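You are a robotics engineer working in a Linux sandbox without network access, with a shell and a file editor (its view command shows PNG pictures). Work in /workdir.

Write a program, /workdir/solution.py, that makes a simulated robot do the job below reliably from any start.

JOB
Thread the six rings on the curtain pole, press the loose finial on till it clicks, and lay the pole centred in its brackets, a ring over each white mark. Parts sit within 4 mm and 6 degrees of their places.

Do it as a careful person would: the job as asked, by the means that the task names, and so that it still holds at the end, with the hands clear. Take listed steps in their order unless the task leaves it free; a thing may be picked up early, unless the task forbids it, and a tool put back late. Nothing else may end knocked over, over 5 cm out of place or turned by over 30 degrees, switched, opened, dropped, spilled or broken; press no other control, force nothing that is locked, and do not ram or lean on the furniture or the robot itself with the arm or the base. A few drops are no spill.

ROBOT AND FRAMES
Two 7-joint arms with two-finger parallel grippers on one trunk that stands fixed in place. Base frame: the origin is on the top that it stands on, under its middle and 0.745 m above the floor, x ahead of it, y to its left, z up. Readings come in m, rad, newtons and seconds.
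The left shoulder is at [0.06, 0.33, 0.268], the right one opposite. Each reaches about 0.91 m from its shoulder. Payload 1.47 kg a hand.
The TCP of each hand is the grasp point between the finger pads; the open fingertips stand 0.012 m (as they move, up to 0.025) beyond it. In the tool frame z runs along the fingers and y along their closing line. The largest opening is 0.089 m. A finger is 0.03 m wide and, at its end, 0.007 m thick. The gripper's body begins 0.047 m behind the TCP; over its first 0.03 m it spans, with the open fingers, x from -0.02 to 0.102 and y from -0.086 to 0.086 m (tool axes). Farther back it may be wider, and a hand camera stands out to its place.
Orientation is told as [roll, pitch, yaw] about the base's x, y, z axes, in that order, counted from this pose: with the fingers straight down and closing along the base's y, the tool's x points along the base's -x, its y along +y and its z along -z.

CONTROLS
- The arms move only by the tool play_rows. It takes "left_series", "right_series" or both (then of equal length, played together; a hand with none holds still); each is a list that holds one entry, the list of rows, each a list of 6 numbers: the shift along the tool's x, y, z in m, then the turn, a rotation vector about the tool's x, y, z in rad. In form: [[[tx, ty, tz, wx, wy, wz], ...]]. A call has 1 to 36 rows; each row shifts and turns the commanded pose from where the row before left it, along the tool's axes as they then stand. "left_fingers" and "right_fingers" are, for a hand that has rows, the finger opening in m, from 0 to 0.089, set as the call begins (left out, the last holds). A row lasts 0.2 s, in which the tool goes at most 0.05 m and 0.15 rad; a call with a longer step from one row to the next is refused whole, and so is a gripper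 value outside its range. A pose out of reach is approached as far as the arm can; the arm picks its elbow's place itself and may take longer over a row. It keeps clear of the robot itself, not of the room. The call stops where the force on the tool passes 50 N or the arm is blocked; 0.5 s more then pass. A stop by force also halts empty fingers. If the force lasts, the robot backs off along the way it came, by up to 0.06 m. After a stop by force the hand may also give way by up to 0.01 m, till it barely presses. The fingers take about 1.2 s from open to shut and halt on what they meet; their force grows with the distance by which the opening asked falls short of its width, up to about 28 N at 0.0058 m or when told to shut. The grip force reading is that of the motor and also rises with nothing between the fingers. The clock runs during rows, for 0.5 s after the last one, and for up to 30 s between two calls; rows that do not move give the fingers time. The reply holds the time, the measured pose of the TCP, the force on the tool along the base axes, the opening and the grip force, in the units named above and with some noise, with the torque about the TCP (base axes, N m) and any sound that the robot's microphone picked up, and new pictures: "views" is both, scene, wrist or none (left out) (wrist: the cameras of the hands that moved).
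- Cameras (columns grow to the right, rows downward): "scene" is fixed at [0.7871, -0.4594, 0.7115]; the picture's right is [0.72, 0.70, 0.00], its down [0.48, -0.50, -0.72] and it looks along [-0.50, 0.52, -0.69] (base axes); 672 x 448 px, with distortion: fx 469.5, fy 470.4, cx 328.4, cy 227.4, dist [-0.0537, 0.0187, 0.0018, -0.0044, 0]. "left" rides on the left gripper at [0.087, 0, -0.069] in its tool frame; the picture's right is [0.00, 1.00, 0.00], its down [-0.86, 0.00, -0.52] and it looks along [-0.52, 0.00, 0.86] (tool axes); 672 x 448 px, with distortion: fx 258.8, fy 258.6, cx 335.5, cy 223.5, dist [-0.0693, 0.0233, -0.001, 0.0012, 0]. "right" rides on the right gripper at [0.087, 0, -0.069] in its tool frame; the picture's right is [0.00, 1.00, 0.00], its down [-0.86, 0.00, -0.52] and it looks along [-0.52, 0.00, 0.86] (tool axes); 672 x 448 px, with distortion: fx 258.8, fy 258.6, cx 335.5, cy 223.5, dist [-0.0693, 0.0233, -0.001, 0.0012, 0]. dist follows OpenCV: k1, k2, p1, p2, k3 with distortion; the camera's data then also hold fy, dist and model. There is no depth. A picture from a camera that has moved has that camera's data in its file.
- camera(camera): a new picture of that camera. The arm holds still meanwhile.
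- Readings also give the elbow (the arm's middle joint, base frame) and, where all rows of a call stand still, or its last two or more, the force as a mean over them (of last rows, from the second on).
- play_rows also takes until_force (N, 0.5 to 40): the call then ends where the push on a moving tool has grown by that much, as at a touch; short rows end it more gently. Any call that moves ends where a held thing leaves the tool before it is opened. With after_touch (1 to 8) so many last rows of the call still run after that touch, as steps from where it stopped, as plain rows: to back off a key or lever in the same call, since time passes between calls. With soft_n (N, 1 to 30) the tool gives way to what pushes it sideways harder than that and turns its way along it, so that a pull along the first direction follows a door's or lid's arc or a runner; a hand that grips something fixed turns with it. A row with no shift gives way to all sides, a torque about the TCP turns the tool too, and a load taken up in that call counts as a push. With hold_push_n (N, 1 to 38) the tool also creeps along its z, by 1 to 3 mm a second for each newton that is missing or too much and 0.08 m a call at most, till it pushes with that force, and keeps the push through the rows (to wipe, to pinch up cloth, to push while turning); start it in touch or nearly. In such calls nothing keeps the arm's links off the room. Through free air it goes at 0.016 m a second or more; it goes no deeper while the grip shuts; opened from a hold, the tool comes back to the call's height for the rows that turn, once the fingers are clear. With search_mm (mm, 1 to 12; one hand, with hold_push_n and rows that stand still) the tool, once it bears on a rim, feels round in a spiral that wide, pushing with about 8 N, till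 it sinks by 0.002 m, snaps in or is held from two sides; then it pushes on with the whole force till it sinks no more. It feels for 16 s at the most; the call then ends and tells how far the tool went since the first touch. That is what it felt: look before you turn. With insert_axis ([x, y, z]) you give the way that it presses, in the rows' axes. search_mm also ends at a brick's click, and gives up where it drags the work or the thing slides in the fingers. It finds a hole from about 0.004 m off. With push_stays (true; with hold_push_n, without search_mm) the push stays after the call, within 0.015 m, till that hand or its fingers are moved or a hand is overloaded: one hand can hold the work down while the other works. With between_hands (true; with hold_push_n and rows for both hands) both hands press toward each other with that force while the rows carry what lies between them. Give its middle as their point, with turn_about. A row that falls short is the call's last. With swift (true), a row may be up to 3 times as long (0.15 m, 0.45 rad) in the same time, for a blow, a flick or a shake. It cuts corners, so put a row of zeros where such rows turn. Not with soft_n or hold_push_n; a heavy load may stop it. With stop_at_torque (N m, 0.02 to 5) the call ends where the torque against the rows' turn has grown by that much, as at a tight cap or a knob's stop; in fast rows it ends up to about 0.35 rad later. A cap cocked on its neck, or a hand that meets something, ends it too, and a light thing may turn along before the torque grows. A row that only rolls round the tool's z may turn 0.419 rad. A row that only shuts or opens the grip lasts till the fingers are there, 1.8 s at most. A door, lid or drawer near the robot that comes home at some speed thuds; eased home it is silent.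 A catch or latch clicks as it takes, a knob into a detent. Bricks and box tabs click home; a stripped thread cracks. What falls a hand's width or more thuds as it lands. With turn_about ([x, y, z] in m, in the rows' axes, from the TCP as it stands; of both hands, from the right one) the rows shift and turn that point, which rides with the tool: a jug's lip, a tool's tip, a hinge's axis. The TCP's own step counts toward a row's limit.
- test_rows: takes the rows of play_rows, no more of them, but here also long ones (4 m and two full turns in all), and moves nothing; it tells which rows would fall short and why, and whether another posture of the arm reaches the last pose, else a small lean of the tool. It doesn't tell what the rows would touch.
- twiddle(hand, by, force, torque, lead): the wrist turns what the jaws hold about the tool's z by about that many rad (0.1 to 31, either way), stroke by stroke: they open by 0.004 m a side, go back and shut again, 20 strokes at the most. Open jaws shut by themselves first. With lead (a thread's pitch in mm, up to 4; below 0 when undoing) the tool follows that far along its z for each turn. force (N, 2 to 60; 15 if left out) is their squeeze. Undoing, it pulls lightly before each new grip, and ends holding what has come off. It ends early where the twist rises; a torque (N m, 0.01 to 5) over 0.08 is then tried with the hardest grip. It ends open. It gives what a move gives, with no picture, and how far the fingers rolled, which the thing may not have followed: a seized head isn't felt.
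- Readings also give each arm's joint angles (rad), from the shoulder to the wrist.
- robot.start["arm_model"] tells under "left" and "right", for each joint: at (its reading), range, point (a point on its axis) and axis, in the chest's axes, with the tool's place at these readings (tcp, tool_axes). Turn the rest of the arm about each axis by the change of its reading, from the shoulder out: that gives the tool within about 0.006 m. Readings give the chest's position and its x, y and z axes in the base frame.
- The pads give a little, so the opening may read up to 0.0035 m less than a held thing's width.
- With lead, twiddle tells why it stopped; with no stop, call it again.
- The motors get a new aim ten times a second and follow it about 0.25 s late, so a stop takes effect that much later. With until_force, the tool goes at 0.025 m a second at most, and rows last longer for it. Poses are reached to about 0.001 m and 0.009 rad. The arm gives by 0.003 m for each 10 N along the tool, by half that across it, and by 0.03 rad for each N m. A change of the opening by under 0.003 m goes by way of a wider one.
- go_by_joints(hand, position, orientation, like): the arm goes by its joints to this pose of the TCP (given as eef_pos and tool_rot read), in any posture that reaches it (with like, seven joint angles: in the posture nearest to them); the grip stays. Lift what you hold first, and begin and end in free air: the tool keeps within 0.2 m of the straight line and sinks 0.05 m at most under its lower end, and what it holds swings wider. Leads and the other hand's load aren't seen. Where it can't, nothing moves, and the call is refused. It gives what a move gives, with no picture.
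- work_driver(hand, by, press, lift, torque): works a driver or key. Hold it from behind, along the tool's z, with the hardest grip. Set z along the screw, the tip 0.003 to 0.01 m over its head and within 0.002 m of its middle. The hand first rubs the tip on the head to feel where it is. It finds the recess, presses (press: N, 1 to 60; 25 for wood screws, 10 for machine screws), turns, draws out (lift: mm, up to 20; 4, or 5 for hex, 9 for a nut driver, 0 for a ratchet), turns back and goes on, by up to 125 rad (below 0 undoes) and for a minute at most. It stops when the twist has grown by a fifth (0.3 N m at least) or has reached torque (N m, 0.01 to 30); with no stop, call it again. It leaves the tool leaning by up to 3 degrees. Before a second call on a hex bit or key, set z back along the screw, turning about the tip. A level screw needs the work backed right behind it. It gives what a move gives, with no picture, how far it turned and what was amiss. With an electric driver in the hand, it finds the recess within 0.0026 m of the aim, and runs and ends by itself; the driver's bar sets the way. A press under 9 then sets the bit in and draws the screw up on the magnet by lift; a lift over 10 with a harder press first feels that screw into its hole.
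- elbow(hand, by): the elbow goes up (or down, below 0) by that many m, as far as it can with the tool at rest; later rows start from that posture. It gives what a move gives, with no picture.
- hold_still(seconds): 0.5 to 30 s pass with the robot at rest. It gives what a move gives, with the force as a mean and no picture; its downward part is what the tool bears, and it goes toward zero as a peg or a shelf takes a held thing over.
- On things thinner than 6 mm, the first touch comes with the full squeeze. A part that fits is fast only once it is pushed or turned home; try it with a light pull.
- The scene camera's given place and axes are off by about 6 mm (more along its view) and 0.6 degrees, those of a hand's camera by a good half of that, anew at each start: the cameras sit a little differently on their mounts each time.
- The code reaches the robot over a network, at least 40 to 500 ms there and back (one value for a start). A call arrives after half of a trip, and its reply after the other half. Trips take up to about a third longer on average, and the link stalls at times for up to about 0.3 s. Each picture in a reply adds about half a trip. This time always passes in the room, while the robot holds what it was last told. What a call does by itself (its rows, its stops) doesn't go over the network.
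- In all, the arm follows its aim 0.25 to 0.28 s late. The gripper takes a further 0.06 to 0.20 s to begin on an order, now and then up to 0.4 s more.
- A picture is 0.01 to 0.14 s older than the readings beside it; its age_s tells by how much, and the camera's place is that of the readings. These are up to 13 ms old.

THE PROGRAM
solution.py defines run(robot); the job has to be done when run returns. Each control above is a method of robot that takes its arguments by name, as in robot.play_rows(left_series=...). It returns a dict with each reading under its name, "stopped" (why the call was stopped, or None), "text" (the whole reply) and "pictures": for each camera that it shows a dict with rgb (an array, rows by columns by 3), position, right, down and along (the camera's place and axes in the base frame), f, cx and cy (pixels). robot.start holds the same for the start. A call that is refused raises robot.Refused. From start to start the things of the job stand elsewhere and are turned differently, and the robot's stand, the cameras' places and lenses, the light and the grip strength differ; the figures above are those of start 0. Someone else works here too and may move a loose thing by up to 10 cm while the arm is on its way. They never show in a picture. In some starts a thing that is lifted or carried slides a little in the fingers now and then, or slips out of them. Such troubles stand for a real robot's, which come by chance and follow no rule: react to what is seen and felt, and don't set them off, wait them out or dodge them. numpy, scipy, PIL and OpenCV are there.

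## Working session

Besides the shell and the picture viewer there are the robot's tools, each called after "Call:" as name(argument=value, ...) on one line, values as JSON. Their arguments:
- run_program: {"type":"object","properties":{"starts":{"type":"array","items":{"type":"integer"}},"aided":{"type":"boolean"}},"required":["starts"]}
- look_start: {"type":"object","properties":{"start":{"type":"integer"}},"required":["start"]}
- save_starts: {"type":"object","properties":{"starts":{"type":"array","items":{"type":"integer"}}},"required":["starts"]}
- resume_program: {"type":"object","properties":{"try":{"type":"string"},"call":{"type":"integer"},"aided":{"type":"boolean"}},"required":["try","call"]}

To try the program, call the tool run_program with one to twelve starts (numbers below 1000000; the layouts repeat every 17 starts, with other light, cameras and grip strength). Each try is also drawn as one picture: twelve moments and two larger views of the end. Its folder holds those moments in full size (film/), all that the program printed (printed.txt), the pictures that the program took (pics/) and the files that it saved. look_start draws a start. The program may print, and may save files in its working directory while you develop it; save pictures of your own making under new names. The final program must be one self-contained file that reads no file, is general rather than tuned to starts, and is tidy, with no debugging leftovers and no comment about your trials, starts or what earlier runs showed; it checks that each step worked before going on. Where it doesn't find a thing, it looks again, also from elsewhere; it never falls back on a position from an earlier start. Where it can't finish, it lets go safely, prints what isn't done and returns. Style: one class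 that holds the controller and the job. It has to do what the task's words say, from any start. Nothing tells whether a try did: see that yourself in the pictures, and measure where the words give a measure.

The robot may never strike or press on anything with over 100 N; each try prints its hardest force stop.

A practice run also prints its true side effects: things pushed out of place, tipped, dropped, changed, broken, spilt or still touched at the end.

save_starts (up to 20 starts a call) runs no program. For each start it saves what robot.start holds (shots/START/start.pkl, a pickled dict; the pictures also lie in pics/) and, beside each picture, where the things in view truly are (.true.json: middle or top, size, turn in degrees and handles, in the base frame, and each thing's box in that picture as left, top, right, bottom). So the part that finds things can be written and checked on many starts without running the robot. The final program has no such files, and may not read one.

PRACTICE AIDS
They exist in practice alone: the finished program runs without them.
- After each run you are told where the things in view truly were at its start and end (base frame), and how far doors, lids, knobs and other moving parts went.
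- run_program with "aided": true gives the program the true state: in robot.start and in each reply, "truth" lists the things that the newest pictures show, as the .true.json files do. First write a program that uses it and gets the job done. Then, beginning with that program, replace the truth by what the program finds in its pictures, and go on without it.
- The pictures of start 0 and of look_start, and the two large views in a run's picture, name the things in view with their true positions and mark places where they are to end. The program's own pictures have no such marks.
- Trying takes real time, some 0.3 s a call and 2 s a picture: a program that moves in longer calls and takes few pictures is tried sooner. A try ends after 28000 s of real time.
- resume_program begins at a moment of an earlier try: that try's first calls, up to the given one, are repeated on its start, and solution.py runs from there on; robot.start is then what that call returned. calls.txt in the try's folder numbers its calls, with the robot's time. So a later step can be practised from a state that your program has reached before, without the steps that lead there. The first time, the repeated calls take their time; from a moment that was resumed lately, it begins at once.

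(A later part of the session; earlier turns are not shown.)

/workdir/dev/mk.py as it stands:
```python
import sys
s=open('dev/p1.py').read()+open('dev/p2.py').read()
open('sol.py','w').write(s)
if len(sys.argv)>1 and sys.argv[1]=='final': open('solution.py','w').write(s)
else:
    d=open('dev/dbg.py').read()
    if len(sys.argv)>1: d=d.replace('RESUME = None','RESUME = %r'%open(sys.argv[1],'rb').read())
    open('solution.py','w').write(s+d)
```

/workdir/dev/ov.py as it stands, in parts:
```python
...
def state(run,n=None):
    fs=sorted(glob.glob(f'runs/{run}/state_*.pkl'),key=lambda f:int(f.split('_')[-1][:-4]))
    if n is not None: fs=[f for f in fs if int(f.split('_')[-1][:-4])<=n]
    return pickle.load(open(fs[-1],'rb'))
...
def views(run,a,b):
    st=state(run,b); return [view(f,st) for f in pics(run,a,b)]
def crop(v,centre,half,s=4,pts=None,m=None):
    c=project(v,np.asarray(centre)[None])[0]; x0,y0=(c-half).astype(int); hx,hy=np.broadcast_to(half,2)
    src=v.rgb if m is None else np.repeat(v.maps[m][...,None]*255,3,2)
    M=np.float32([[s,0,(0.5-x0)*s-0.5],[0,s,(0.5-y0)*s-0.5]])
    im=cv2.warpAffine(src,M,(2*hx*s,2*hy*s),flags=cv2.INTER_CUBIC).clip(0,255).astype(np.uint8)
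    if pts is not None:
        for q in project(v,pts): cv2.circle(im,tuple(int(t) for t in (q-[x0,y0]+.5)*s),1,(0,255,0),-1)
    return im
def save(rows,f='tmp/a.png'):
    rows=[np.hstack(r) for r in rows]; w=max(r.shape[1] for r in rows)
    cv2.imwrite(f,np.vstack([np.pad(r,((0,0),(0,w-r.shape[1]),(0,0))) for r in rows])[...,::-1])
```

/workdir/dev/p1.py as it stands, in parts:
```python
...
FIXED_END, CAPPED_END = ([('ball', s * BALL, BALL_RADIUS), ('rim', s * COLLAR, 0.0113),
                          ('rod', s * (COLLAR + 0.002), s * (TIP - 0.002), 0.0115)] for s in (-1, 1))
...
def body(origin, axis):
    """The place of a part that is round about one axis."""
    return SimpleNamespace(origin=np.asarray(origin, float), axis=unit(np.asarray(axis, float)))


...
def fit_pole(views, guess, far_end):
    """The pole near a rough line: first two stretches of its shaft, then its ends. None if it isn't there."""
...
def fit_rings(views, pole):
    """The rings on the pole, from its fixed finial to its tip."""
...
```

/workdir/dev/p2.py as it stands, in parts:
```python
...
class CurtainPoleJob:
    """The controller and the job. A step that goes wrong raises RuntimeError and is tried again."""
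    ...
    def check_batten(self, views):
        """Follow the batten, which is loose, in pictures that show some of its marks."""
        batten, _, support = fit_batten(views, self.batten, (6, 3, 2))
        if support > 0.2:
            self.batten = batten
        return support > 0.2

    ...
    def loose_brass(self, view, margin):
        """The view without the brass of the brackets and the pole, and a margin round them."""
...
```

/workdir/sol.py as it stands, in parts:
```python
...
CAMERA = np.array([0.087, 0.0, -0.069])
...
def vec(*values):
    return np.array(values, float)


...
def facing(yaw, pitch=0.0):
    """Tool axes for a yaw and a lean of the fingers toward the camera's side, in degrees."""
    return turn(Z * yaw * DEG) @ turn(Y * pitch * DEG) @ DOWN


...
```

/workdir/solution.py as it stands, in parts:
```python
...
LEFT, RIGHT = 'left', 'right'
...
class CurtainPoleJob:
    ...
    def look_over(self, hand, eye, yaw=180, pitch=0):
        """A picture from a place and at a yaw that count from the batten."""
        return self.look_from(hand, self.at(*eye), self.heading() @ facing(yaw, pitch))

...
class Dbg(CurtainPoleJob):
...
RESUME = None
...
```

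```bash
cd /workdir && ls runs/015_start12/*.pkl && python3 dev/mk.py runs/015_start12/state_177.pkl && sed -n 1,60p runs/015_start12/printed.txt | cut -c1-220
```

```text
runs/015_start12/state_000.pkl
runs/015_start12/state_022.pkl
runs/015_start12/state_067.pkl
runs/015_start12/state_098.pkl
runs/015_start12/state_112.pkl
runs/015_start12/state_135.pkl
runs/015_start12/state_153.pkl
runs/015_start12/state_164.pkl
runs/015_start12/state_177.pkl
runs/015_start12/state_218.pkl
runs/015_start12/state_241.pkl
runs/015_start12/state_270.pkl
runs/015_start12/state_305.pkl
runs/015_start12/state_346.pkl
runs/015_start12/state_387.pkl
runs/015_start12/state_422.pkl
runs/015_start12/state_469.pkl
runs/015_start12/state_547.pkl
runs/015_start12/state_570.pkl
runs/015_start12/state_605.pkl
runs/015_start12/state_646.pkl
runs/015_start12/state_669.pkl
runs/015_start12/state_692.pkl
runs/015_start12/state_721.pkl
runs/015_start12/state_762.pkl
runs/015_start12/state_785.pkl
runs/015_start12/state_814.pkl
runs/015_start12/state_849.pkl
runs/015_start12/state_884.pkl
runs/015_start12/state_919.pkl
[22 46s] survey [344.8 -90.    2.2] {'left': array([-1.5, -0. , -3. , -6.7, -1.2, -0.6]), 'right': array([-2.4, -3.2,  3.5, -1.8,  2.8,  5.1])} {'right': array([-14.9,  -2.4], dtype=float32), 'left': array([-14.5,  -4.2]
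[29 57s] rack [ 50.7 329.9  30.5] [-1000.     -1.3    -0. ] [65.7 49.5 72.7 66.2 52.4 56.3]
[35 64s] pole [136.6  -0.2  36.6] err [ 0.4 -0.2 -0.4] tilt 90.1/90 yaw 90.1/180.0 0.72 0.90
[42 77s] round ('left', -0.07, 30) 0.80
[49 92s]  held pole tip moved [ 0.2 -1.7 -9.7] err [ 0.5 -0.6  0.6] tilt 91.6/92 yaw -179.5/-81.0 0.77
[55 99s]  held pole tip moved [ 0.2 -0.1 -0.2] err [ 0.7 -0.1  0.5] tilt 89.9/90 yaw 179.9/-90.0 0.73
[61 108s]  held pole tip moved [-0.  -0.2 -0.5] err [0.7 0.2 0.2] tilt 90.1/90 yaw 180.0/-90.0 0.76
[67 120s]  held pole tip moved [-0.6  0.3 -0.8] err [-0.1 -0.4  0.4] tilt 90.0/90 yaw 179.7/-91.0 0.74
[67 120s] threaded [-37.6   4.4  46.4  88.4 130.4 172.4] [38.9 30.4 40.6 23.5 21.2 54.5] [3.3 3.1 2.9 2.7 2.5 2.4]
[73 128s] finial [   7.5 -349.    48.8] err [-0.7  0.   0.8] tilt 0.0/0 0.79 0.68
[81 142s] took finial 0.87
[91 161s]  held finial moved [-0.1  0.   0.1] [-0.6 -0.   0.3] err [-0.8 -0.6  0.1] tilt 90.4/90 0.59
[91 161s]  held pole tip moved [-2.1 -0.9  0.6] err [-0.1 -1.2  0.7] tilt 90.1/90 yaw -90.4/1.0 0.29
   >> [95] heard: snap
[95 172s]   depth 18.2 True [0.7, -0.2, -0.2]
[104 191s]  held pole tip moved [-2.4 -1.9  0.4] err [ 0.3 -1.2  0.8] tilt 89.9/90 yaw 91.1/180.0 0.67
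[112 208s] laid [-0.2 31.3 76.2]
[120 217s] inspect [344.7 -90.1   1.9] shift 31.6 err [-0.5 -0.5  0.1] tilt 90.0/90 yaw 89.9/180.0
    y [ -5.3  37.   78.9 120.2 165.6 206.8] skew [1.  0.3 2.8 6.3 6.2 5.8] roll [-180.  -180.  -180.  -136.5  175.5  147. ] sc [65, 44, 45, 55, 43, 57] [43, 48, 49, 41, 39, 33]
    T [ -4.9  37.1  79.1 121.1 163.1 206.1] yaw [-90.0, -90.0, -88.0, -88.0, -86.0, -86.0] tilt [180, 180, 180, 179, 177, 149]
[143 249s] inspect [344.7 -90.1   1.6] shift 31.7 err [-0.5 -0.4  0.1] tilt 90.0/90 yaw 89.9/180.0
    y [-136.7   37.    78.8  120.5  163.2  206.7] skew [1.3 0.5 2.7 5.4 5.2 5.6] roll [-178.5  178.5 -178.5 -138.   175.5  147. ] sc [65, 44, 45, 60, 41, 57] [44, 44, 45, 44, 43, 31]
    T [-136.9   37.1   79.1  121.1  163.1  206.1] yaw [-90.0, -90.0, -88.0, -88.0, -86.0, -86.0] tilt [180, 180, 180, 179, 177, 149]
[151 265s] round ('left', np.float64(-0.03099999999999993), 0) 0.51
[158 273s]  held pole tip moved [0.8 0.5 1. ] err [-0.2 -0.5  0.7] tilt 89.9/90 yaw 90.2/180.0 0.59
Setback: the pole came down on something.
[169 289s]  held pole tip moved [ 0.5 -0.4  0.1] err [-0.1 -1.   0.4] tilt 89.9/90 yaw 90.1/180.0 0.60
[177 306s] laid [ 0.2 -0.2 76. ]
[185 315s] inspect [344.7 -90.2   1.3] shift -0.2 err [-0.2 -0.4  0.1] tilt 90.1/90 yaw 90.3/-180.0
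    y [-171.2    5.    46.8   88.8  131.   174.2] skew [10.1  1.2  2.1  2.4  4.2  5.4] roll [  52.5  178.5 -180.  -180.   -45.    43.5] sc [38, 66, 44, 50, 59, 42] [58, 37, 43, 50, 32, 34]
    T [-168.8    5.2   47.2   89.2  131.2  174.2] yaw [-90.0, -90.0, -87.0, -87.0, -86.0, -85.0] tilt [180, 180, 180, 180, 179, 150]
[192 327s] round ('right', np.float64(-0.03099999999999993), 0) 0.54
[226 391s] inspect [344.  -90.2   1.8] shift -0.3 err [-0.5  0.5  0.3] tilt 90.1/90 yaw 90.1/0.0
    y [-169.     4.8   45.6   87.5  129.1  172.1] skew [0.3 0.8 1.  1.8 3.9 3.7] roll [ 48.  -43.5 -39.  -45.  -31.5 -69. ] sc [41, 71, 45, 50, 63, 43] [36, 19, 15, 21, 27, 32]
    T [-168.8    5.2   45.2   88.2  130.2  172.2] yaw [-90.0, -90.0, -89.0, -89.0, -88.0, -87.0] tilt [45, 44, 42, 41, 42, 72]
[233 404s] round ('right', np.float64(-0.03099999999999993), 0) 0.56
[249 430s] inspect [343.9 -90.    1.1] shift -0.9 err [-0.5  0.   0.3] tilt 90.1/90 yaw 90.1/0.0
    y [-169.3    4.1   45.2   87.2  128.9  171.9] skew [1.8 0.5 1.2 1.2 3.5 3.1] roll [ -81.   -84.   -78.   -85.5  -30.  -118.5] sc [40, 71, 46, 50, 62, 38] [28, 26, 37, 31, 31, 35]
    T [-170.    4.   45.   87.  129.  172.] yaw [-90.0, -90.0, -89.0, -89.0, -88.0, -88.0] tilt [83, 82, 81, 81, 83, 116]
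[256 442s] round ('right', np.float64(-0.03099999999999993), 0) 0.60
[278 482s] inspect [343.  -90.4  -1.6] shift 1.0 err [-0.8 -0.4  0. ] tilt 90.0/90 yaw 89.9/180.0
    y [-168.8    6.3   47.7   89.7  131.8  174.7] skew [5.3 0.5 1.4 1.8 3.1 3.1] roll [  43.5 -139.5 -145.5 -145.5  -40.5   45. ] sc [39, 66, 46, 49, 59, 43] [39, 1, 34, 10, 32, 57]
    T [-167.6    6.4   48.4   90.4  132.4  175.4] yaw [-90.0, -90.0, -89.0, -88.0, -88.0, -88.0] tilt [155, 150, 150, 150, 152, 173]
[285 495s] round ('right', np.float64(-0.03099999999999993), 0) 0.59
[313 546s] inspect [343.  -90.1  -2.7] shift -0.8 err [-0.3  0.1  0. ] tilt 90.0/90 yaw 89.9/0.0
    y [-169.2    4.7   46.6   88.8  130.1  175.5] skew [1.1 1.  0.5 1.  3.7 7.3] roll [  49.5  -52.5 -180.  -180.  -175.5   48. ] sc [41, 71, 45, 50, 57, 43] [28, 0, 1, 0, 28, 37]
    T [-169.9    4.1   46.1   89.1  131.1  173.1] yaw [-90.0, -90.0, -89.0, -89.0, -89.0, -90.0] tilt [90, 90, 90, 90, 90, 60]
[320 559s] round ('right', np.float64(-0.03099999999999993), 0) 0.55
[354 624s] inspect [341.6 -90.3  -4. ] shift -1.6 err [-0.2  0.1  0.3] tilt 90.1/90 yaw 90.0/180.0
    y [-172.4    3.8   45.6   88.2  130.7  174.5] skew [10.1  0.5  0.3  0.8  2.4  0.4] roll [  48.  -115.5 -126.  -126.  -174.    42. ] sc [41, 66, 43, 49, 61, 42] [57, 6, 20, 18, 29, 27]
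    T [-170.7    3.3   45.3   88.3  131.3  174.3] yaw [-90.0, -90.0, -90.0, -90.0, -90.0, -90.0] tilt [120, 120, 120, 120, 120, 153]
[361 637s] round ('right', np.float64(-0.03099999999999993), 0) 0.58
[395 700s] inspect [342.2 -90.3  -4.4] shift 0.8 err [-0.5 -0.5  0.2] tilt 90.1/90 yaw 89.8/0.0
    y [-167.6    7.2   49.2   92.5  135.4  179.8] skew [1.1 1.6 0.3 0.6 1.6 1. ] roll [  49.5  102.   102.   105.  -177.    46.5] sc [40, 70, 44, 50, 64, 45] [23, 11, 17, 3, 33, 21]
    T [-167.7    7.3   49.3   92.3  136.3  180.3] yaw [-90.0, -90.0, -90.0, -90.0, -91.0, -90.0] tilt [96, 105, 105, 94, 88, 42]
[402 712s] round ('right', np.float64(-0.03099999999999993), 0) 0.52
[430 763s] inspect [341.7 -90.3  -3.3] shift 2.4 err [0.1 0.1 0.2] tilt 90.0/90 yaw 89.8/180.0
    y [-167.8    8.7   51.    93.9  137.3  181.9] skew [7.9 0.9 0.7 1.4 1.1 1.5] roll [ 177.  -175.5 -175.5 -178.5 -177.   123. ] sc [39, 63, 45, 46, 66, 46] [48, 22, 38, 53, 36, 23]
    T [-165.7    8.3   51.3   94.3  137.3  182.3] yaw [-90.0, -90.0, -91.0, -89.0, -90.0, -90.0] tilt [177, 174, 174, 180, 170, 123]
[437 776s] round ('right', np.float64(-0.03099999999999993), 0) 0.57
```

Call:
resume_program(try="015_start12", call=177, aided=true)

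```text
start 12: the program ran to its end; ended at 854 s after 369 calls; force stops 0; side effects: none; picture: runs/016_start12/film.png
truly, at the start (base frame, m): curtain pole middle [0.481, -0.109, 0.037], turned 180.0 degrees; curtain ring middle [0.5, 0.24, 0.034], turned 0.0 degrees; curtain ring middle [0.458, 0.24, 0.034], turned 0.0 degrees; curtain ring middle [0.416, 0.24, 0.034], turned 0.0 degrees; curtain ring middle [0.374, 0.24, 0.034], turned 0.0 degrees; curtain ring middle [0.332, 0.24, 0.034], turned 0.0 degrees; curtain ring middle [0.29, 0.24, 0.034], turned 0.0 degrees; loose finial middle [0.353, -0.439, 0.037], turned -96.0 degrees; curtain batten middle [0.345, -0.09, 0.049], turned 90.0 degrees; blue work board middle [0.395, -0.09, 0.018], turned 90.0 degrees
truly, at the end (base frame, m): curtain pole middle [0.344, -0.108, 0.075], turned -180.0 degrees; curtain ring middle [0.344, -0.265, 0.064], turned -91.0 degrees; curtain ring middle [0.344, -0.179, 0.064], turned -91.0 degrees; curtain ring middle [0.343, -0.121, 0.064], turned -89.0 degrees; curtain ring middle [0.342, -0.06, 0.064], turned -88.0 degrees; curtain ring middle [0.342, 0.044, 0.064], turned -89.0 degrees; curtain ring middle [0.342, 0.085, 0.064], turned -91.0 degrees; loose finial middle [0.342, 0.131, 0.075], turned -180.0 degrees; curtain batten middle [0.343, -0.09, 0.049], turned 90.0 degrees; blue work board middle [0.395, -0.09, 0.018], turned 90.0 degrees
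right [-1.4  4.2 -3.4] [-0.583, 0.332, 1.21, 2.061, -0.021, 1.354, 0.665]
[489 773s] inspect [343.  -90.    6.8] shift 0.8 err [-0.8 -0.2 -0. ] tilt 90.1/90 yaw 90.5/-180.0
    y [-175.6  -89.2  -30.5   29.7  134.3  174.8] skew [1.7 0.9 1.  1.1 0.7 1.2] roll [  2.  -1.   1.   0. 167.   1.] sc [70, 63, 75, 81, 77, 69] [32, 44, 36, 39, 12, 26]
    T [-175.  -89.  -31.   30.  134.  175.] yaw [-91.0, -91.0, -89.0, -88.0, -89.0, -91.0] tilt [0, 0, 0, 0, 2, 0]
[493 780s]    touch right [ 1.1 -1.2 35.2] [-0.1, -0.3, 1.3] [0.02, -0.01, -0.03]
[502 791s] inspect [343.  -89.9   7.4] shift 0.7 err [-0.7 -0.2  0.2] tilt 90.1/90 yaw 90.5/-180.0
    y [-175.7  -89.3  -30.7   29.8  134.3  174.9] skew [1.9 0.9 0.7 1.1 0.8 1.1] roll [  4.  -1.   0.   0. 166.   2.] sc [69, 64, 76, 82, 75, 69] [11, 39, 40, 58, 9, 31]
    T [-175.1  -89.1  -31.1   29.9  133.9  174.9] yaw [-91.0, -91.0, -89.0, -88.0, -89.0, -91.0] tilt [0, 0, 0, 0, 2, 0]
[506 798s]    touch right [ 0.5  1.4 35.3] [0.3, -0.1, 0.3] [0.02, 0.01, -0.02]
[514 809s]    off right [-2.  -3.5  2.1] [-0.218, -0.799, 0.831, 2.461, 0.578, 1.328, 0.274]
[515 809s] inspect [343.  -90.    6.6] shift 1.0 err [-0.6 -0.   0.1] tilt 90.1/90 yaw 90.5/-180.0
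    y [-175.6  -89.2  -30.6   29.7  134.4  174.9] skew [2.  0.9 1.2 0.9 1.3 1.9] roll [  3.  -2.  -1.   1. 166.   3.] sc [69, 64, 77, 80, 75, 68] [26, 38, 36, 52, 13, 19]
    T [-175.  -89.  -31.   30.  134.  175.] yaw [-91.0, -91.0, -89.0, -88.0, -89.0, -91.0] tilt [0, 0, 0, 0, 2, 0]
[519 816s]    touch right [ 0.6 -0.6 35.4] [0.7, -0.8, 1.0] [-0.02, 0.01, 0.03]
[528 827s] inspect [342.9 -89.9   7.3] shift 0.6 err [-0.8 -0.3  0.2] tilt 90.0/90 yaw 90.5/-180.0
    y [-175.6  -89.   -30.4   29.6  134.6  175.2] skew [1.9 1.2 1.2 1.7 0.9 1.7] roll [  2.  -2.  -1.   1. 167.   4.] sc [69, 64, 77, 80, 74, 68] [13, 38, 45, 43, 12, 25]
    T [-175.1  -89.1  -31.1   29.9  133.9  174.9] yaw [-91.0, -91.0, -89.0, -88.0, -89.0, -91.0] tilt [0, 0, 0, 0, 2, 0]
[532 834s]    touch right [-0.1 -0.9 36. ] [-0.1, 0.3, 0.5] [0.0, 0.0, -0.03]
[541 845s] inspect [342.9 -90.    6.9] shift 0.8 err [-0.7 -0.2  0.1] tilt 90.1/90 yaw 90.5/-180.0
    y [-175.6  -89.3  -30.4   29.5  134.4  175.3] skew [2.1 0.7 1.6 1.7 1.3 2.4] roll [  3.   0.  -1.   1. 167.   4.] sc [69, 65, 78, 80, 76, 68] [20, 33, 36, 40, 12, 11]
    T [-175.  -89.  -31.   30.  134.  175.] yaw [-91.0, -91.0, -89.0, -88.0, -89.0, -91.0] tilt [0, 0, 0, 0, 2, 0]
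[545 853s]    touch right [-0.5 -0.  35.6] [0.7, -1.3, 1.0] [0.04, 0.0, 0.0]
```

```bash
cd /workdir && cut -c1-220 runs/016_start12/printed.txt | head -70
```

```text
[180 310s]    off right [ 1.1 -1.4  4.1] [0.127, 0.138, 0.407, 2.039, 0.195, 1.405, 0.464]
[185 315s] inspect [344.7 -90.1   1.5] shift -0.2 err [-0.3 -0.3  0.1] tilt 90.1/90 yaw 90.4/-180.0
    y [-169.7    4.8   46.9   89.1  131.3  174.9] skew [2.  0.8 1.9 2.  3.6 4.3] roll [-180.  178.  179. -180.  179.  150.] sc [62, 73, 69, 66, 70, 68] [106, 85, 125, 75, 38, 98]
    T [-168.9    5.1   47.1   89.1  131.1  174.1] yaw [-90.0, -90.0, -87.0, -87.0, -86.0, -85.0] tilt [180, 180, 180, 180, 179, 150]
[192 327s] round ('right', np.float64(-0.03099999999999993), 0) 0.56
[242 416s] inspect [343.8 -90.    4. ] shift 0.7 err [-0.8 -0.3  0.1] tilt 90.1/90 yaw 90.3/-180.0
    y [-168.5    5.5   49.3   91.   134.3  178.6] skew [2.  0.5 0.9 2.2 1.2 2.2] roll [ -1.   0.   0.   2. -44. -24.] sc [69, 81, 72, 65, 74, 71] [18, 40, 45, 23, 10, 45]
    T [-168.    6.   49.   91.  134.  178.] yaw [-89.0, -90.0, -88.0, -89.0, -88.0, -87.0] tilt [6, 0, 0, 0, 1, 29]
[306 514s]    touch right [-2.4  0.3 21.6] [0.1, -1.2, 0.8] [0.0, 0.0, 0.02]
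[330 547s] inspect [343.9 -90.1   3.9] shift 1.8 err [-0.5 -0.2  0.1] tilt 90.0/90 yaw 90.4/-180.0
    y [-174.3  -87.7  -28.4   30.9  135.4  175.8] skew [1.6 0.8 0.7 1.6 1.4 2.2] roll [  3.  -1.   1.   1. 165.  -2.] sc [71, 64, 76, 80, 76, 71] [25, 36, 37, 36, 7, 37]
    T [-173.9  -87.9  -28.9   31.1  136.1  176.1] yaw [-91.0, -91.0, -88.0, -88.0, -88.0, -91.0] tilt [0, 0, 0, 0, 2, 5]
[337 560s] round ('right', np.float64(0.06500000000000015), 0) 0.67
[354 584s]    off right [-3.1 -0.7 -2.5] [-0.157, -0.745, 0.806, 2.468, 0.538, 1.283, 0.332]
[355 584s] inspect [343.  -89.9   7. ] shift 0.7 err [-0.4 -0.2  0.3] tilt 90.1/90 yaw 90.5/-180.0
    y [-175.4  -88.8  -29.7   29.4  134.1  174.3] skew [0.9 1.8 0.4 2.  1.2 0.5] roll [  1.  -3.   0.   0. 166.  -3.] sc [69, 65, 78, 81, 73, 68] [26, 39, 50, 38, 14, 34]
    T [-175.1  -89.1  -30.1   29.9  133.9  173.9] yaw [-91.0, -91.0, -88.0, -88.0, -89.0, -90.0] tilt [0, 0, 0, 0, 2, 5]
[359 591s]    touch right [-0.2 -0.5 35.6] [1.1, -0.7, 1.5] [0.03, 0.01, -0.02]
[368 601s] inspect [343.1 -89.9   7. ] shift 0.7 err [-0.4 -0.2  0.1] tilt 90.1/90 yaw 90.5/-180.0
    y [-175.6  -89.3  -29.8   29.6  134.3  174.6] skew [1.3 1.2 0.4 1.4 1.3 1.4] roll [  2.   0.   0.   0. 166.  -2.] sc [70, 65, 78, 79, 75, 69] [27, 29, 60, 35, 14, 29]
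    T [-175.1  -89.1  -30.1   29.9  133.9  173.9] yaw [-91.0, -91.0, -88.0, -88.0, -89.0, -90.0] tilt [0, 0, 0, 0, 2, 5]
[372 609s]    touch right [ 0.1  0.5 35.6] [0.6, 0.2, 1.2] [-0.03, 0.02, 0.02]
[381 619s] inspect [343.  -90.    6.7] shift 0.8 err [-0.4 -0.2  0.2] tilt 90.1/90 yaw 90.5/-180.0
    y [-175.7  -89.1  -29.8   29.6  134.3  174.1] skew [1.4 0.8 0.6 1.4 0.6 1.1] roll [  2.  -1.   0.   1. 166.  -7.] sc [71, 66, 75, 81, 75, 69] [17, 42, 44, 34, 12, 16]
    T [-175.  -89.  -30.   30.  134.  174.] yaw [-91.0, -91.0, -88.0, -88.0, -89.0, -90.0] tilt [0, 0, 0, 0, 2, 5]
[385 627s]    touch right [ 0.1  1.5 36. ] [0.6, -1.5, 0.0] [0.01, 0.0, 0.0]
[409 660s] inspect [343.  -90.    6.8] shift 1.0 err [-0.5 -0.   0. ] tilt 90.1/90 yaw 90.5/-180.0
    y [-175.6  -89.3  -29.8   29.5  134.4  175.3] skew [1.7 0.9 0.2 1.7 1.2 1.9] roll [   3.    0.    1.    0. -101.    3.] sc [71, 67, 77, 80, 74, 68] [20, 34, 41, 22, 11, 20]
    T [-175.  -89.  -30.   30.  134.  175.] yaw [-91.0, -91.0, -88.0, -88.0, -89.0, -91.0] tilt [0, 0, 0, 0, 2, 0]
[413 668s]    touch right [ 2.4 -0.2 11.7] [1.3, 0.6, -0.5] [0.01, -0.03, -0.01]
[421 679s]    off right [-2.9 -2.8  0.4] [-0.187, -0.775, 0.815, 2.464, 0.557, 1.311, 0.298]
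[422 679s] inspect [343.  -89.9   7.3] shift 0.7 err [-0.6 -0.2  0.1] tilt 90.1/90 yaw 90.5/-180.0
    y [-175.3  -88.8  -29.5   29.7  134.4  175. ] skew [1.4 2.  0.9 1.6 0.8 2.1] roll [  2.  -2.   5.   1. 179.   3.] sc [71, 65, 77, 79, 76, 70] [28, 37, 23, 33, 8, 21]
    T [-175.1  -89.1  -30.1   29.9  133.9  174.9] yaw [-91.0, -91.0, -88.0, -88.0, -89.0, -91.0] tilt [0, 0, 0, 0, 2, 0]
[441 708s]    touch right [-0.   0.3 35.5] [0.6, 0.0, 0.3] [0.01, 0.01, -0.05]
[447 716s]    off right [-1.8 -3.7  1.4] [-0.106, 0.63, 1.065, 1.726, -0.159, 1.393, 0.995]
[450 719s] inspect [342.9 -89.9   6.9] shift 0.7 err [-0.7 -0.2  0.1] tilt 90.1/90 yaw 90.4/-180.0
    y [-175.7  -89.3  -30.5   29.5  134.4  175.2] skew [1.8 0.7 1.1 1.6 0.7 1.6] roll [  2.  -1.  -1.   0. 166.   4.] sc [72, 65, 76, 80, 75, 68] [17, 32, 28, 31, 12, 26]
    T [-175.1  -89.1  -31.1   29.9  133.9  174.9] yaw [-91.0, -91.0, -89.0, -88.0, -89.0, -91.0] tilt [0, 0, 0, 0, 2, 0]
[454 726s]    touch right [-0.9  0.7 36.4] [1.0, -1.1, 1.9] [0.0, 0.03, 0.01]
[460 734s]    off right [ 1.6 -1.8  3.4] [-1.611, -0.625, 2.114, 1.653, 0.737, 1.655, 0.337]
[463 737s] inspect [343.  -89.8   7.4] shift 0.7 err [-0.8 -0.1  0.1] tilt 90.0/90 yaw 90.5/-180.0
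    y [-175.6  -89.4  -30.5   29.5  134.3  175. ] skew [2.4 1.  0.7 1.9 1.1 1.3] roll [  3.   0.  -1.   0. 166.   1.] sc [70, 67, 76, 79, 75, 70] [23, 25, 33, 45, 12, 23]
    T [-175.2  -89.2  -31.2   29.8  133.8  174.8] yaw [-91.0, -91.0, -89.0, -88.0, -89.0, -91.0] tilt [0, 0, 0, 0, 2, 0]
[467 744s]    touch right [-0.2  0.7 36.1] [0.9, -1.4, 0.4] [0.0, 0.01, -0.01]
[476 755s] inspect [343.1 -89.9   6.7] shift 0.7 err [-0.6 -0.2  0.2] tilt 90.1/90 yaw 90.5/-180.0
    y [-175.5  -89.1  -30.7   29.5  134.4  175.1] skew [1.6 0.9 0.6 1.8 0.9 1.6] roll [  3.  -1.   1.  -1. 167.   3.] sc [69, 66, 78, 81, 75, 68] [26, 42, 41, 45, 11, 31]
    T [-175.1  -89.1  -31.1   29.9  133.9  174.9] yaw [-91.0, -91.0, -89.0, -88.0, -89.0, -91.0] tilt [0, 0, 0, 0, 2, 0]
[480 762s]    touch right [-0.2 -0.1 35.9] [-0.1, 0.5, -0.7] [0.01, 0.0, 0.0]
[482 766s]    off right [-2.2 -2.5  2.6] [-0.911, -0.103, 1.122, 2.238, 0.183, 1.438, 0.117]
[484 768s]    off right [-1.4  4.2 -3.4] [-0.583, 0.332, 1.21, 2.061, -0.021, 1.354, 0.665]
[489 773s] inspect [343.  -90.    6.8] shift 0.8 err [-0.8 -0.2 -0. ] tilt 90.1/90 yaw 90.5/-180.0
    y [-175.6  -89.2  -30.5   29.7  134.3  174.8] skew [1.7 0.9 1.  1.1 0.7 1.2] roll [  2.  -1.   1.   0. 167.   1.] sc [70, 63, 75, 81, 77, 69] [32, 44, 36, 39, 12, 26]
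    T [-175.  -89.  -31.   30.  134.  175.] yaw [-91.0, -91.0, -89.0, -88.0, -89.0, -91.0] tilt [0, 0, 0, 0, 2, 0]
[493 780s]    touch right [ 1.1 -1.2 35.2] [-0.1, -0.3, 1.3] [0.02, -0.01, -0.03]
[502 791s] inspect [343.  -89.9   7.4] shift 0.7 err [-0.7 -0.2  0.2] tilt 90.1/90 yaw 90.5/-180.0
    y [-175.7  -89.3  -30.7   29.8  134.3  174.9] skew [1.9 0.9 0.7 1.1 0.8 1.1] roll [  4.  -1.   0.   0. 166.   2.] sc [69, 64, 76, 82, 75, 69] [11, 39, 40, 58, 9, 31]
    T [-175.1  -89.1  -31.1   29.9  133.9  174.9] yaw [-91.0, -91.0, -89.0, -88.0, -89.0, -91.0] tilt [0, 0, 0, 0, 2, 0]
[506 798s]    touch right [ 0.5  1.4 35.3] [0.3, -0.1, 0.3] [0.02, 0.01, -0.02]
[514 809s]    off right [-2.  -3.5  2.1] [-0.218, -0.799, 0.831, 2.461, 0.578, 1.328, 0.274]
[515 809s] inspect [343.  -90.    6.6] shift 1.0 err [-0.6 -0.   0.1] tilt 90.1/90 yaw 90.5/-180.0
    y [-175.6  -89.2  -30.6   29.7  134.4  174.9] skew [2.  0.9 1.2 0.9 1.3 1.9] roll [  3.  -2.  -1.   1. 166.   3.] sc [69, 64, 77, 80, 75, 68] [26, 38, 36, 52, 13, 19]
    T [-175.  -89.  -31.   30.  134.  175.] yaw [-91.0, -91.0, -89.0, -88.0, -89.0, -91.0] tilt [0, 0, 0, 0, 2, 0]
[519 816s]    touch right [ 0.6 -0.6 35.4] [0.7, -0.8, 1.0] [-0.02, 0.01, 0.03]
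[528 827s] inspect [342.9 -89.9   7.3] shift 0.6 err [-0.8 -0.3  0.2] tilt 90.0/90 yaw 90.5/-180.0
    y [-175.6  -89.   -30.4   29.6  134.6  175.2] skew [1.9 1.2 1.2 1.7 0.9 1.7] roll [  2.  -2.  -1.   1. 167.   4.] sc [69, 64, 77, 80, 74, 68] [13, 38, 45, 43, 12, 25]
    T [-175.1  -89.1  -31.1   29.9  133.9  174.9] yaw [-91.0, -91.0, -89.0, -88.0, -89.0, -91.0] tilt [0, 0, 0, 0, 2, 0]
[532 834s]    touch right [-0.1 -0.9 36. ] [-0.1, 0.3, 0.5] [0.0, 0.0, -0.03]
[541 845s] inspect [342.9 -90.    6.9] shift 0.8 err [-0.7 -0.2  0.1] tilt 90.1/90 yaw 90.5/-180.0
    y [-175.6  -89.3  -30.4   29.5  134.4  175.3] skew [2.1 0.7 1.6 1.7 1.3 2.4] roll [  3.   0.  -1.   1. 167.   4.] sc [69, 65, 78, 80, 76, 68] [20, 33, 36, 40, 12, 11]
```

View /workdir/runs/016_start12/film.png

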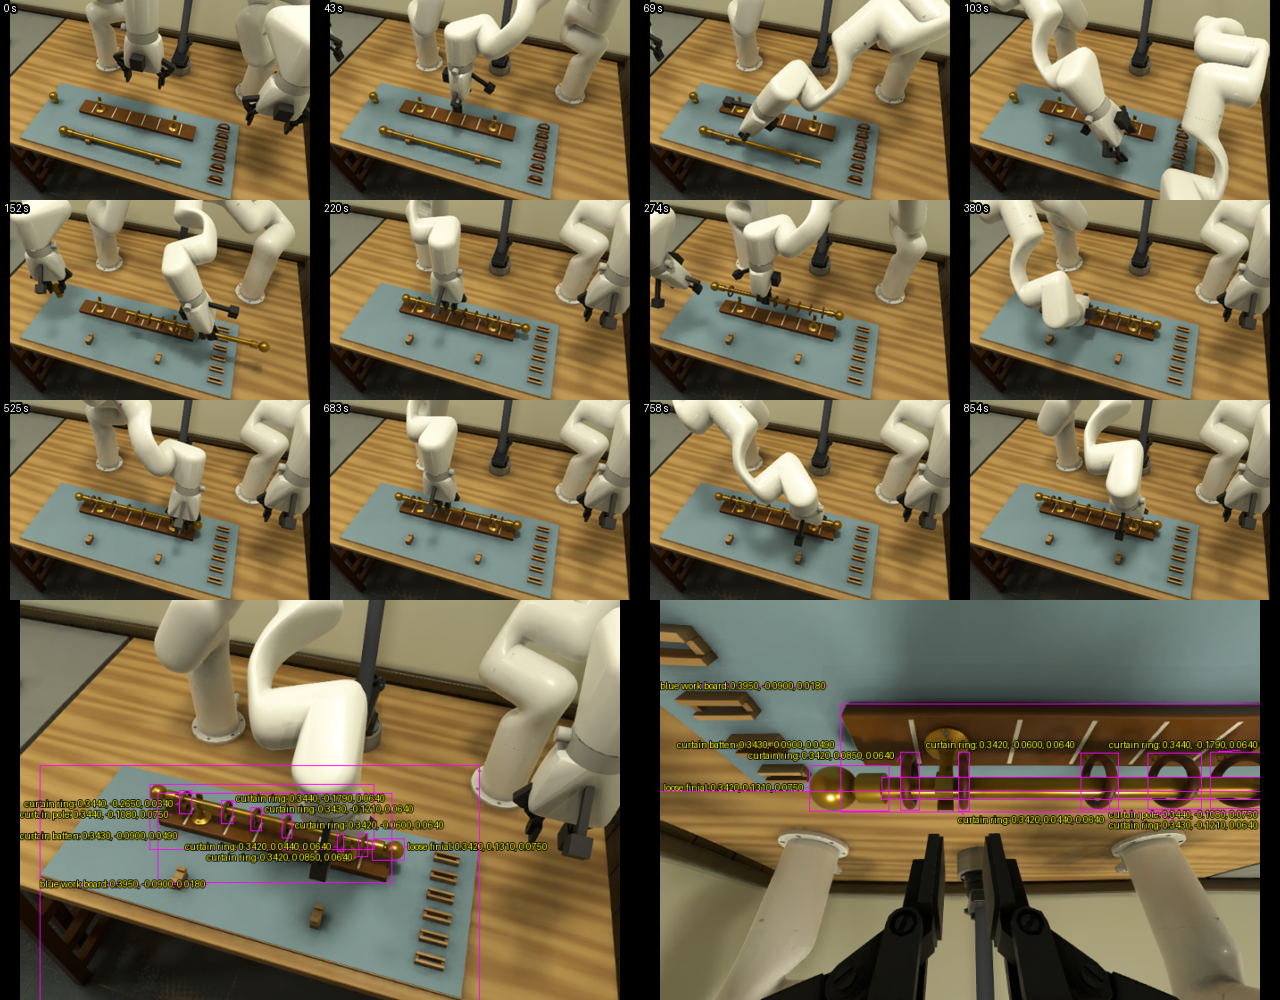

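```bash
cd /workdir && ls runs/016_start12/ | tr '\n' ' '; ls runs/016_start12/pics | head -20; grep -n camera runs/016_start12/calls.txt | tail -12; cat dev/t8.py
```

```text
calls.txt film film.png pics printed.txt solution.py state_177.pkl state_234.pkl state_322.pkl state_347.pkl state_360.pkl state_373.pkl state_401.pkl state_414.pkl state_442.pkl state_455.pkl state_468.pkl state_481.pkl state_494.pkl state_507.pkl state_520.pkl state_533.pkl 214_right.json
214_right.png
216_right.json
216_right.png
218_right.json
218_right.png
220_right.json
220_right.png
223_right.json
223_right.png
276_right.json
276_right.png
278_right.json
278_right.png
280_right.json
280_right.png
282_right.json
282_right.png
369_right.json
369_right.png
509:509 802.5 s camera
511:511 804.6 s camera
513:513 806.8 s camera
515:515 809.4 s camera
522:522 820.6 s camera
524:524 822.7 s camera
526:526 824.8 s camera
528:528 827.4 s camera
535:535 838.6 s camera
537:537 840.7 s camera
539:539 842.8 s camera
541:541 845.4 s camera
from ov import *
run='015_start12'
for a,b in ((113,120),(136,143),(178,185),(219,226),(242,249),(347,354)):
    V=views(run,a,b); st=state(run,b+60)
    j=CurtainPoleJob.__new__(CurtainPoleJob); vars(j).update(state(run,b)); j.check_batten(V)
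    j.pole=pole=fit_pole(V,body((.345,-.09,.075),Y),CAPPED_END); R=fit_rings(V,pole); W=[j.loose_brass(v,.001) for v in V]
    e=np.array([eyelet_angle(W,r) for r in R])
    print(b,np.array([r.origin[1]-j.batten[1] for r in R])*1e3,'yaw',np.degrees([np.arctan2(-r.axis[0],r.axis[1]) for r in R]),'el',np.degrees([r.axis[2] for r in R]),np.degrees(e[:,0]),e[:,1]*100)
```

```bash
cd /workdir && cat > dev/t9.py <<'E'
from ov import *
run='016_start12'
V=views(run,533,541)
j=CurtainPoleJob.__new__(CurtainPoleJob); vars(j).update(state(run,541)); j.check_batten(V)
j.pole=pole=fit_pole(V,body((.345,-.09,.075),Y),CAPPED_END); R=fit_rings(V,pole); W=[j.loose_brass(v,.001) for v in V]
rows=[]
for v,w in zip(V,W):
    rows.append([crop(v,r.origin-0.012*Z,(26,30),4) for r in R])
    if len(rows)<6: rows.append([crop(w,r.origin-0.012*Z,(26,18),4,m='brass') for r in R])
save(rows)
E
python3 dev/t9.py && echo ok
```

```text
ok
```

View /workdir/tmp/a.png

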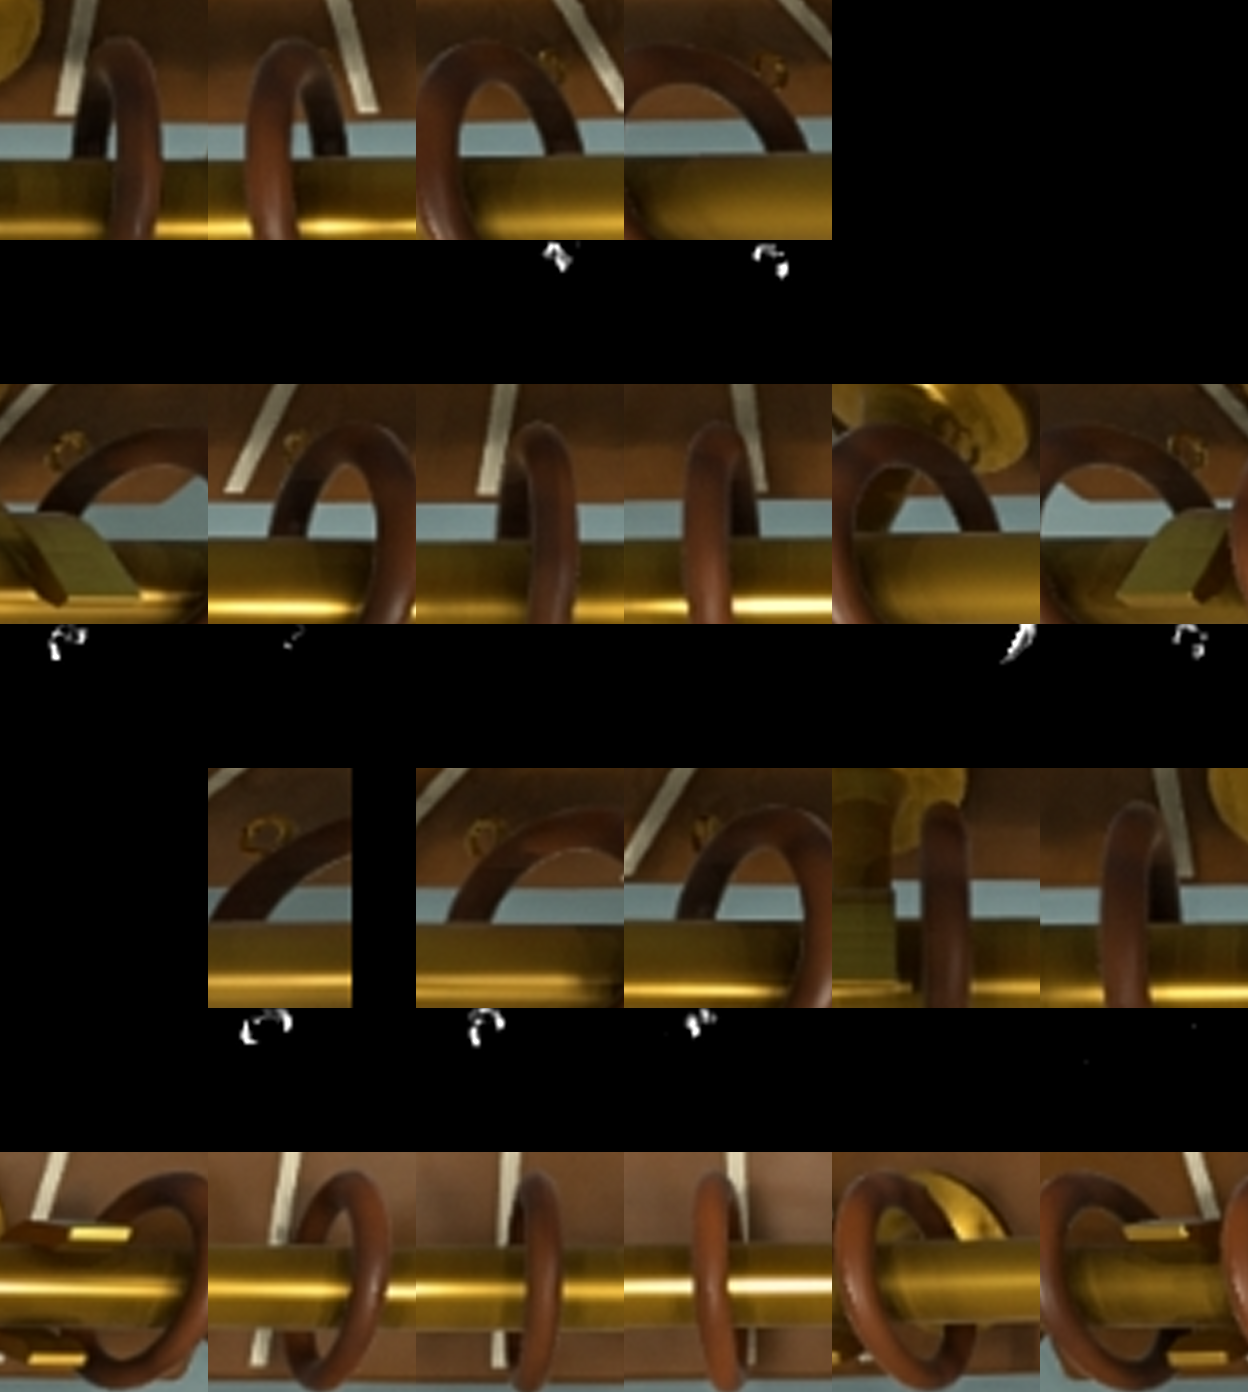

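```bash
cd /workdir && cat > dev/x1.py <<'E'

def run(robot):
    job = Dbg(robot); vars(job).update(pickle.loads(RESUME))
    V = []
    for eye, yaw, pitch in [((0.17, y, 0.12), 180, 42) for y in (-0.12, 0.0, 0.12)] + [((0.15, y, 0.14), 180, 32) for y in (0.1, -0.1)]:
        V.append(job.look_over(RIGHT, eye, yaw, pitch)); print(job.readings['right_joint angles'])
    pickle.dump(V, open('V.pkl', 'wb'))
E
python3 dev/mk.py runs/016_start12/state_533.pkl && cat dev/x1.py >> solution.py; grep -n -A8 "^533" runs/016_start12/calls.txt
```

```text
533:533 836.0 s play_rows
534-534 838.3 s play_rows
535-535 838.6 s camera
536-536 840.4 s play_rows
537-537 840.7 s camera
538-538 842.5 s play_rows
539-539 842.8 s camera
540-540 845.2 s play_rows
541-541 845.4 s camera
```

Call:
resume_program(try="016_start12", call=541, aided=true)

```text
start 12: the program crashed; ended at 849 s after 1 calls; force stops 1, the hardest at 50 N; side effects: cp board is still touched; picture: runs/017_start12/film.png
truly, at the start (base frame, m): curtain pole middle [0.481, -0.109, 0.037], turned 180.0 degrees; curtain ring middle [0.5, 0.24, 0.034], turned 0.0 degrees; curtain ring middle [0.458, 0.24, 0.034], turned 0.0 degrees; curtain ring middle [0.416, 0.24, 0.034], turned 0.0 degrees; curtain ring middle [0.374, 0.24, 0.034], turned 0.0 degrees; curtain ring middle [0.332, 0.24, 0.034], turned 0.0 degrees; curtain ring middle [0.29, 0.24, 0.034], turned 0.0 degrees; loose finial middle [0.353, -0.439, 0.037], turned -96.0 degrees; curtain batten middle [0.345, -0.09, 0.049], turned 90.0 degrees; blue work board middle [0.395, -0.09, 0.018], turned 90.0 degrees
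truly, at the end (base frame, m): curtain pole middle [0.343, -0.108, 0.075], turned -180.0 degrees; curtain ring middle [0.343, -0.178, 0.064], turned -91.0 degrees; curtain ring middle [0.343, -0.12, 0.064], turned -90.0 degrees; curtain ring middle [0.342, -0.06, 0.064], turned -89.0 degrees; curtain ring middle [0.341, 0.044, 0.064], turned -89.0 degrees; curtain ring middle [0.341, 0.085, 0.064], turned -91.0 degrees; loose finial middle [0.342, 0.131, 0.075], turned -180.0 degrees; blue work board middle [0.395, -0.09, 0.018], turned 90.0 degrees; curtain batten middle [0.343, -0.09, 0.049], turned 90.0 degrees
Traceback (most recent call last):
  File "solution.py", line 1136, in run
    V.append(job.look_over(RIGHT, eye, yaw, pitch)); print(job.readings['right_joint angles'])
             ~~~~~~~~~~~~~^^^^^^^^^^^^^^^^^^^^^^^^
  File "solution.py", line 599, in look_over
    return self.look_from(hand, self.at(*eye), self.heading() @ facing(yaw, pitch))
           ~~~~~~~~~~~~~~^^^^^^^^^^^^^^^^^^^^^^^^^^^^^^^^^^^^^^^^^^^^^^^^^^^^^^^^^^
  File "solution.py", line 594, in look_from
    self.travel(hand, eye, axes, CAMERA, strict=False, fingers=None if self.held[hand] else OPEN)
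    ~~~~~~~~~~~^^^^^^^^^^^^^^^^^^^^^^^^^^^^^^^^^^^^^^^^^^^^^^^^^^^^^^^^^^^^^^^^^^^^^^^^^^^^^^^^^^
  File "solution.py", line 561, in travel
    return self.move(hand, goal, axes, point, **options)
           ~~~~~~~~~^^^^^^^^^^^^^^^^^^^^^^^^^^^^^^^^^^^^
  File "solution.py", line 1073, in move
    ok = CurtainPoleJob.move(self, hand, goal, axes, point, *a, **k)
  File "solution.py", line 546, in move
    raise RuntimeError(f'the {hand} arm was stopped ({stop})')
RuntimeError: the right arm was stopped (stopped in row 9 (right hand): the force on the tool passed its limit at 50 N (the readings are from after the stop); the commanded pose is now the measured one)
```

View /workdir/runs/017_start12/film.png

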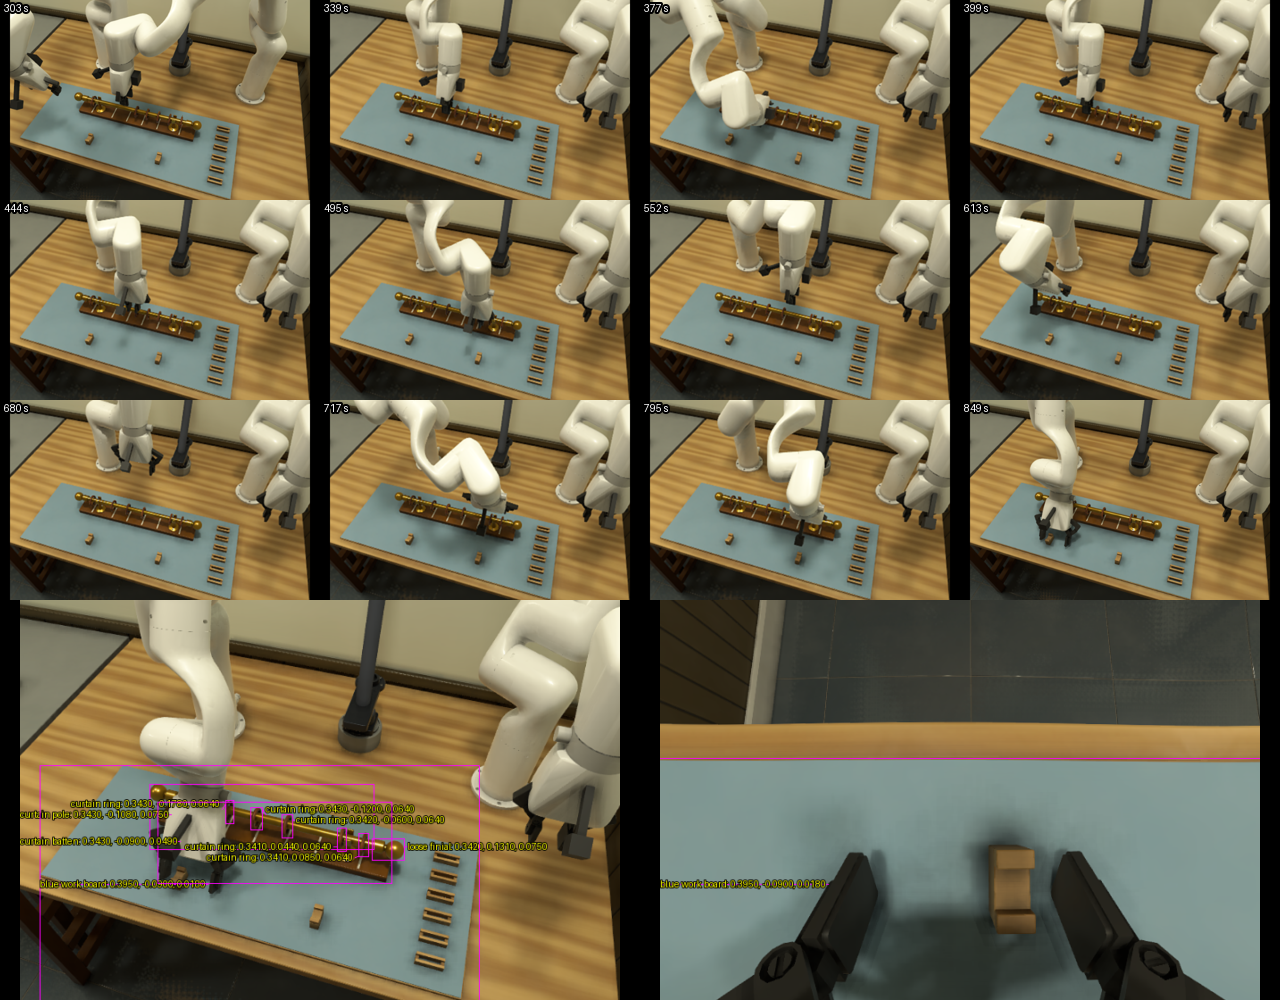

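```bash
cd /workdir && cat > dev/x1.py <<'E'

def run(robot):
    job = Dbg(robot); vars(job).update(pickle.loads(RESUME))
    V = []
    for eye, yaw, pitch in [((0.17, y, 0.125), 180, -42) for y in (-0.12, 0.0, 0.12)] + [((0.15, y, 0.145), 180, -35) for y in (0.1, -0.1)]:
        tcp = vec(*eye) - facing(yaw, pitch) @ CAMERA; assert tcp[2] > 0.12, tcp
        V.append(job.look_over(RIGHT, eye, yaw, pitch)); print(tcp * 1e3, job.readings['right_joint angles'])
    pickle.dump(V, open('V.pkl', 'wb'))
E
python3 dev/mk.py runs/016_start12/state_533.pkl && cat dev/x1.py >> solution.py; python3 -c "
from sol import *
print(vec(.17,0,.125)-facing(180,-42)@CAMERA, vec(.15,0,.145)-facing(180,-35)@CAMERA)"
```

```text
[5.91763883e-02 1.35719781e-17 1.31937370e-01] [3.91569980e-02 1.35743528e-17 1.38379659e-01]
```

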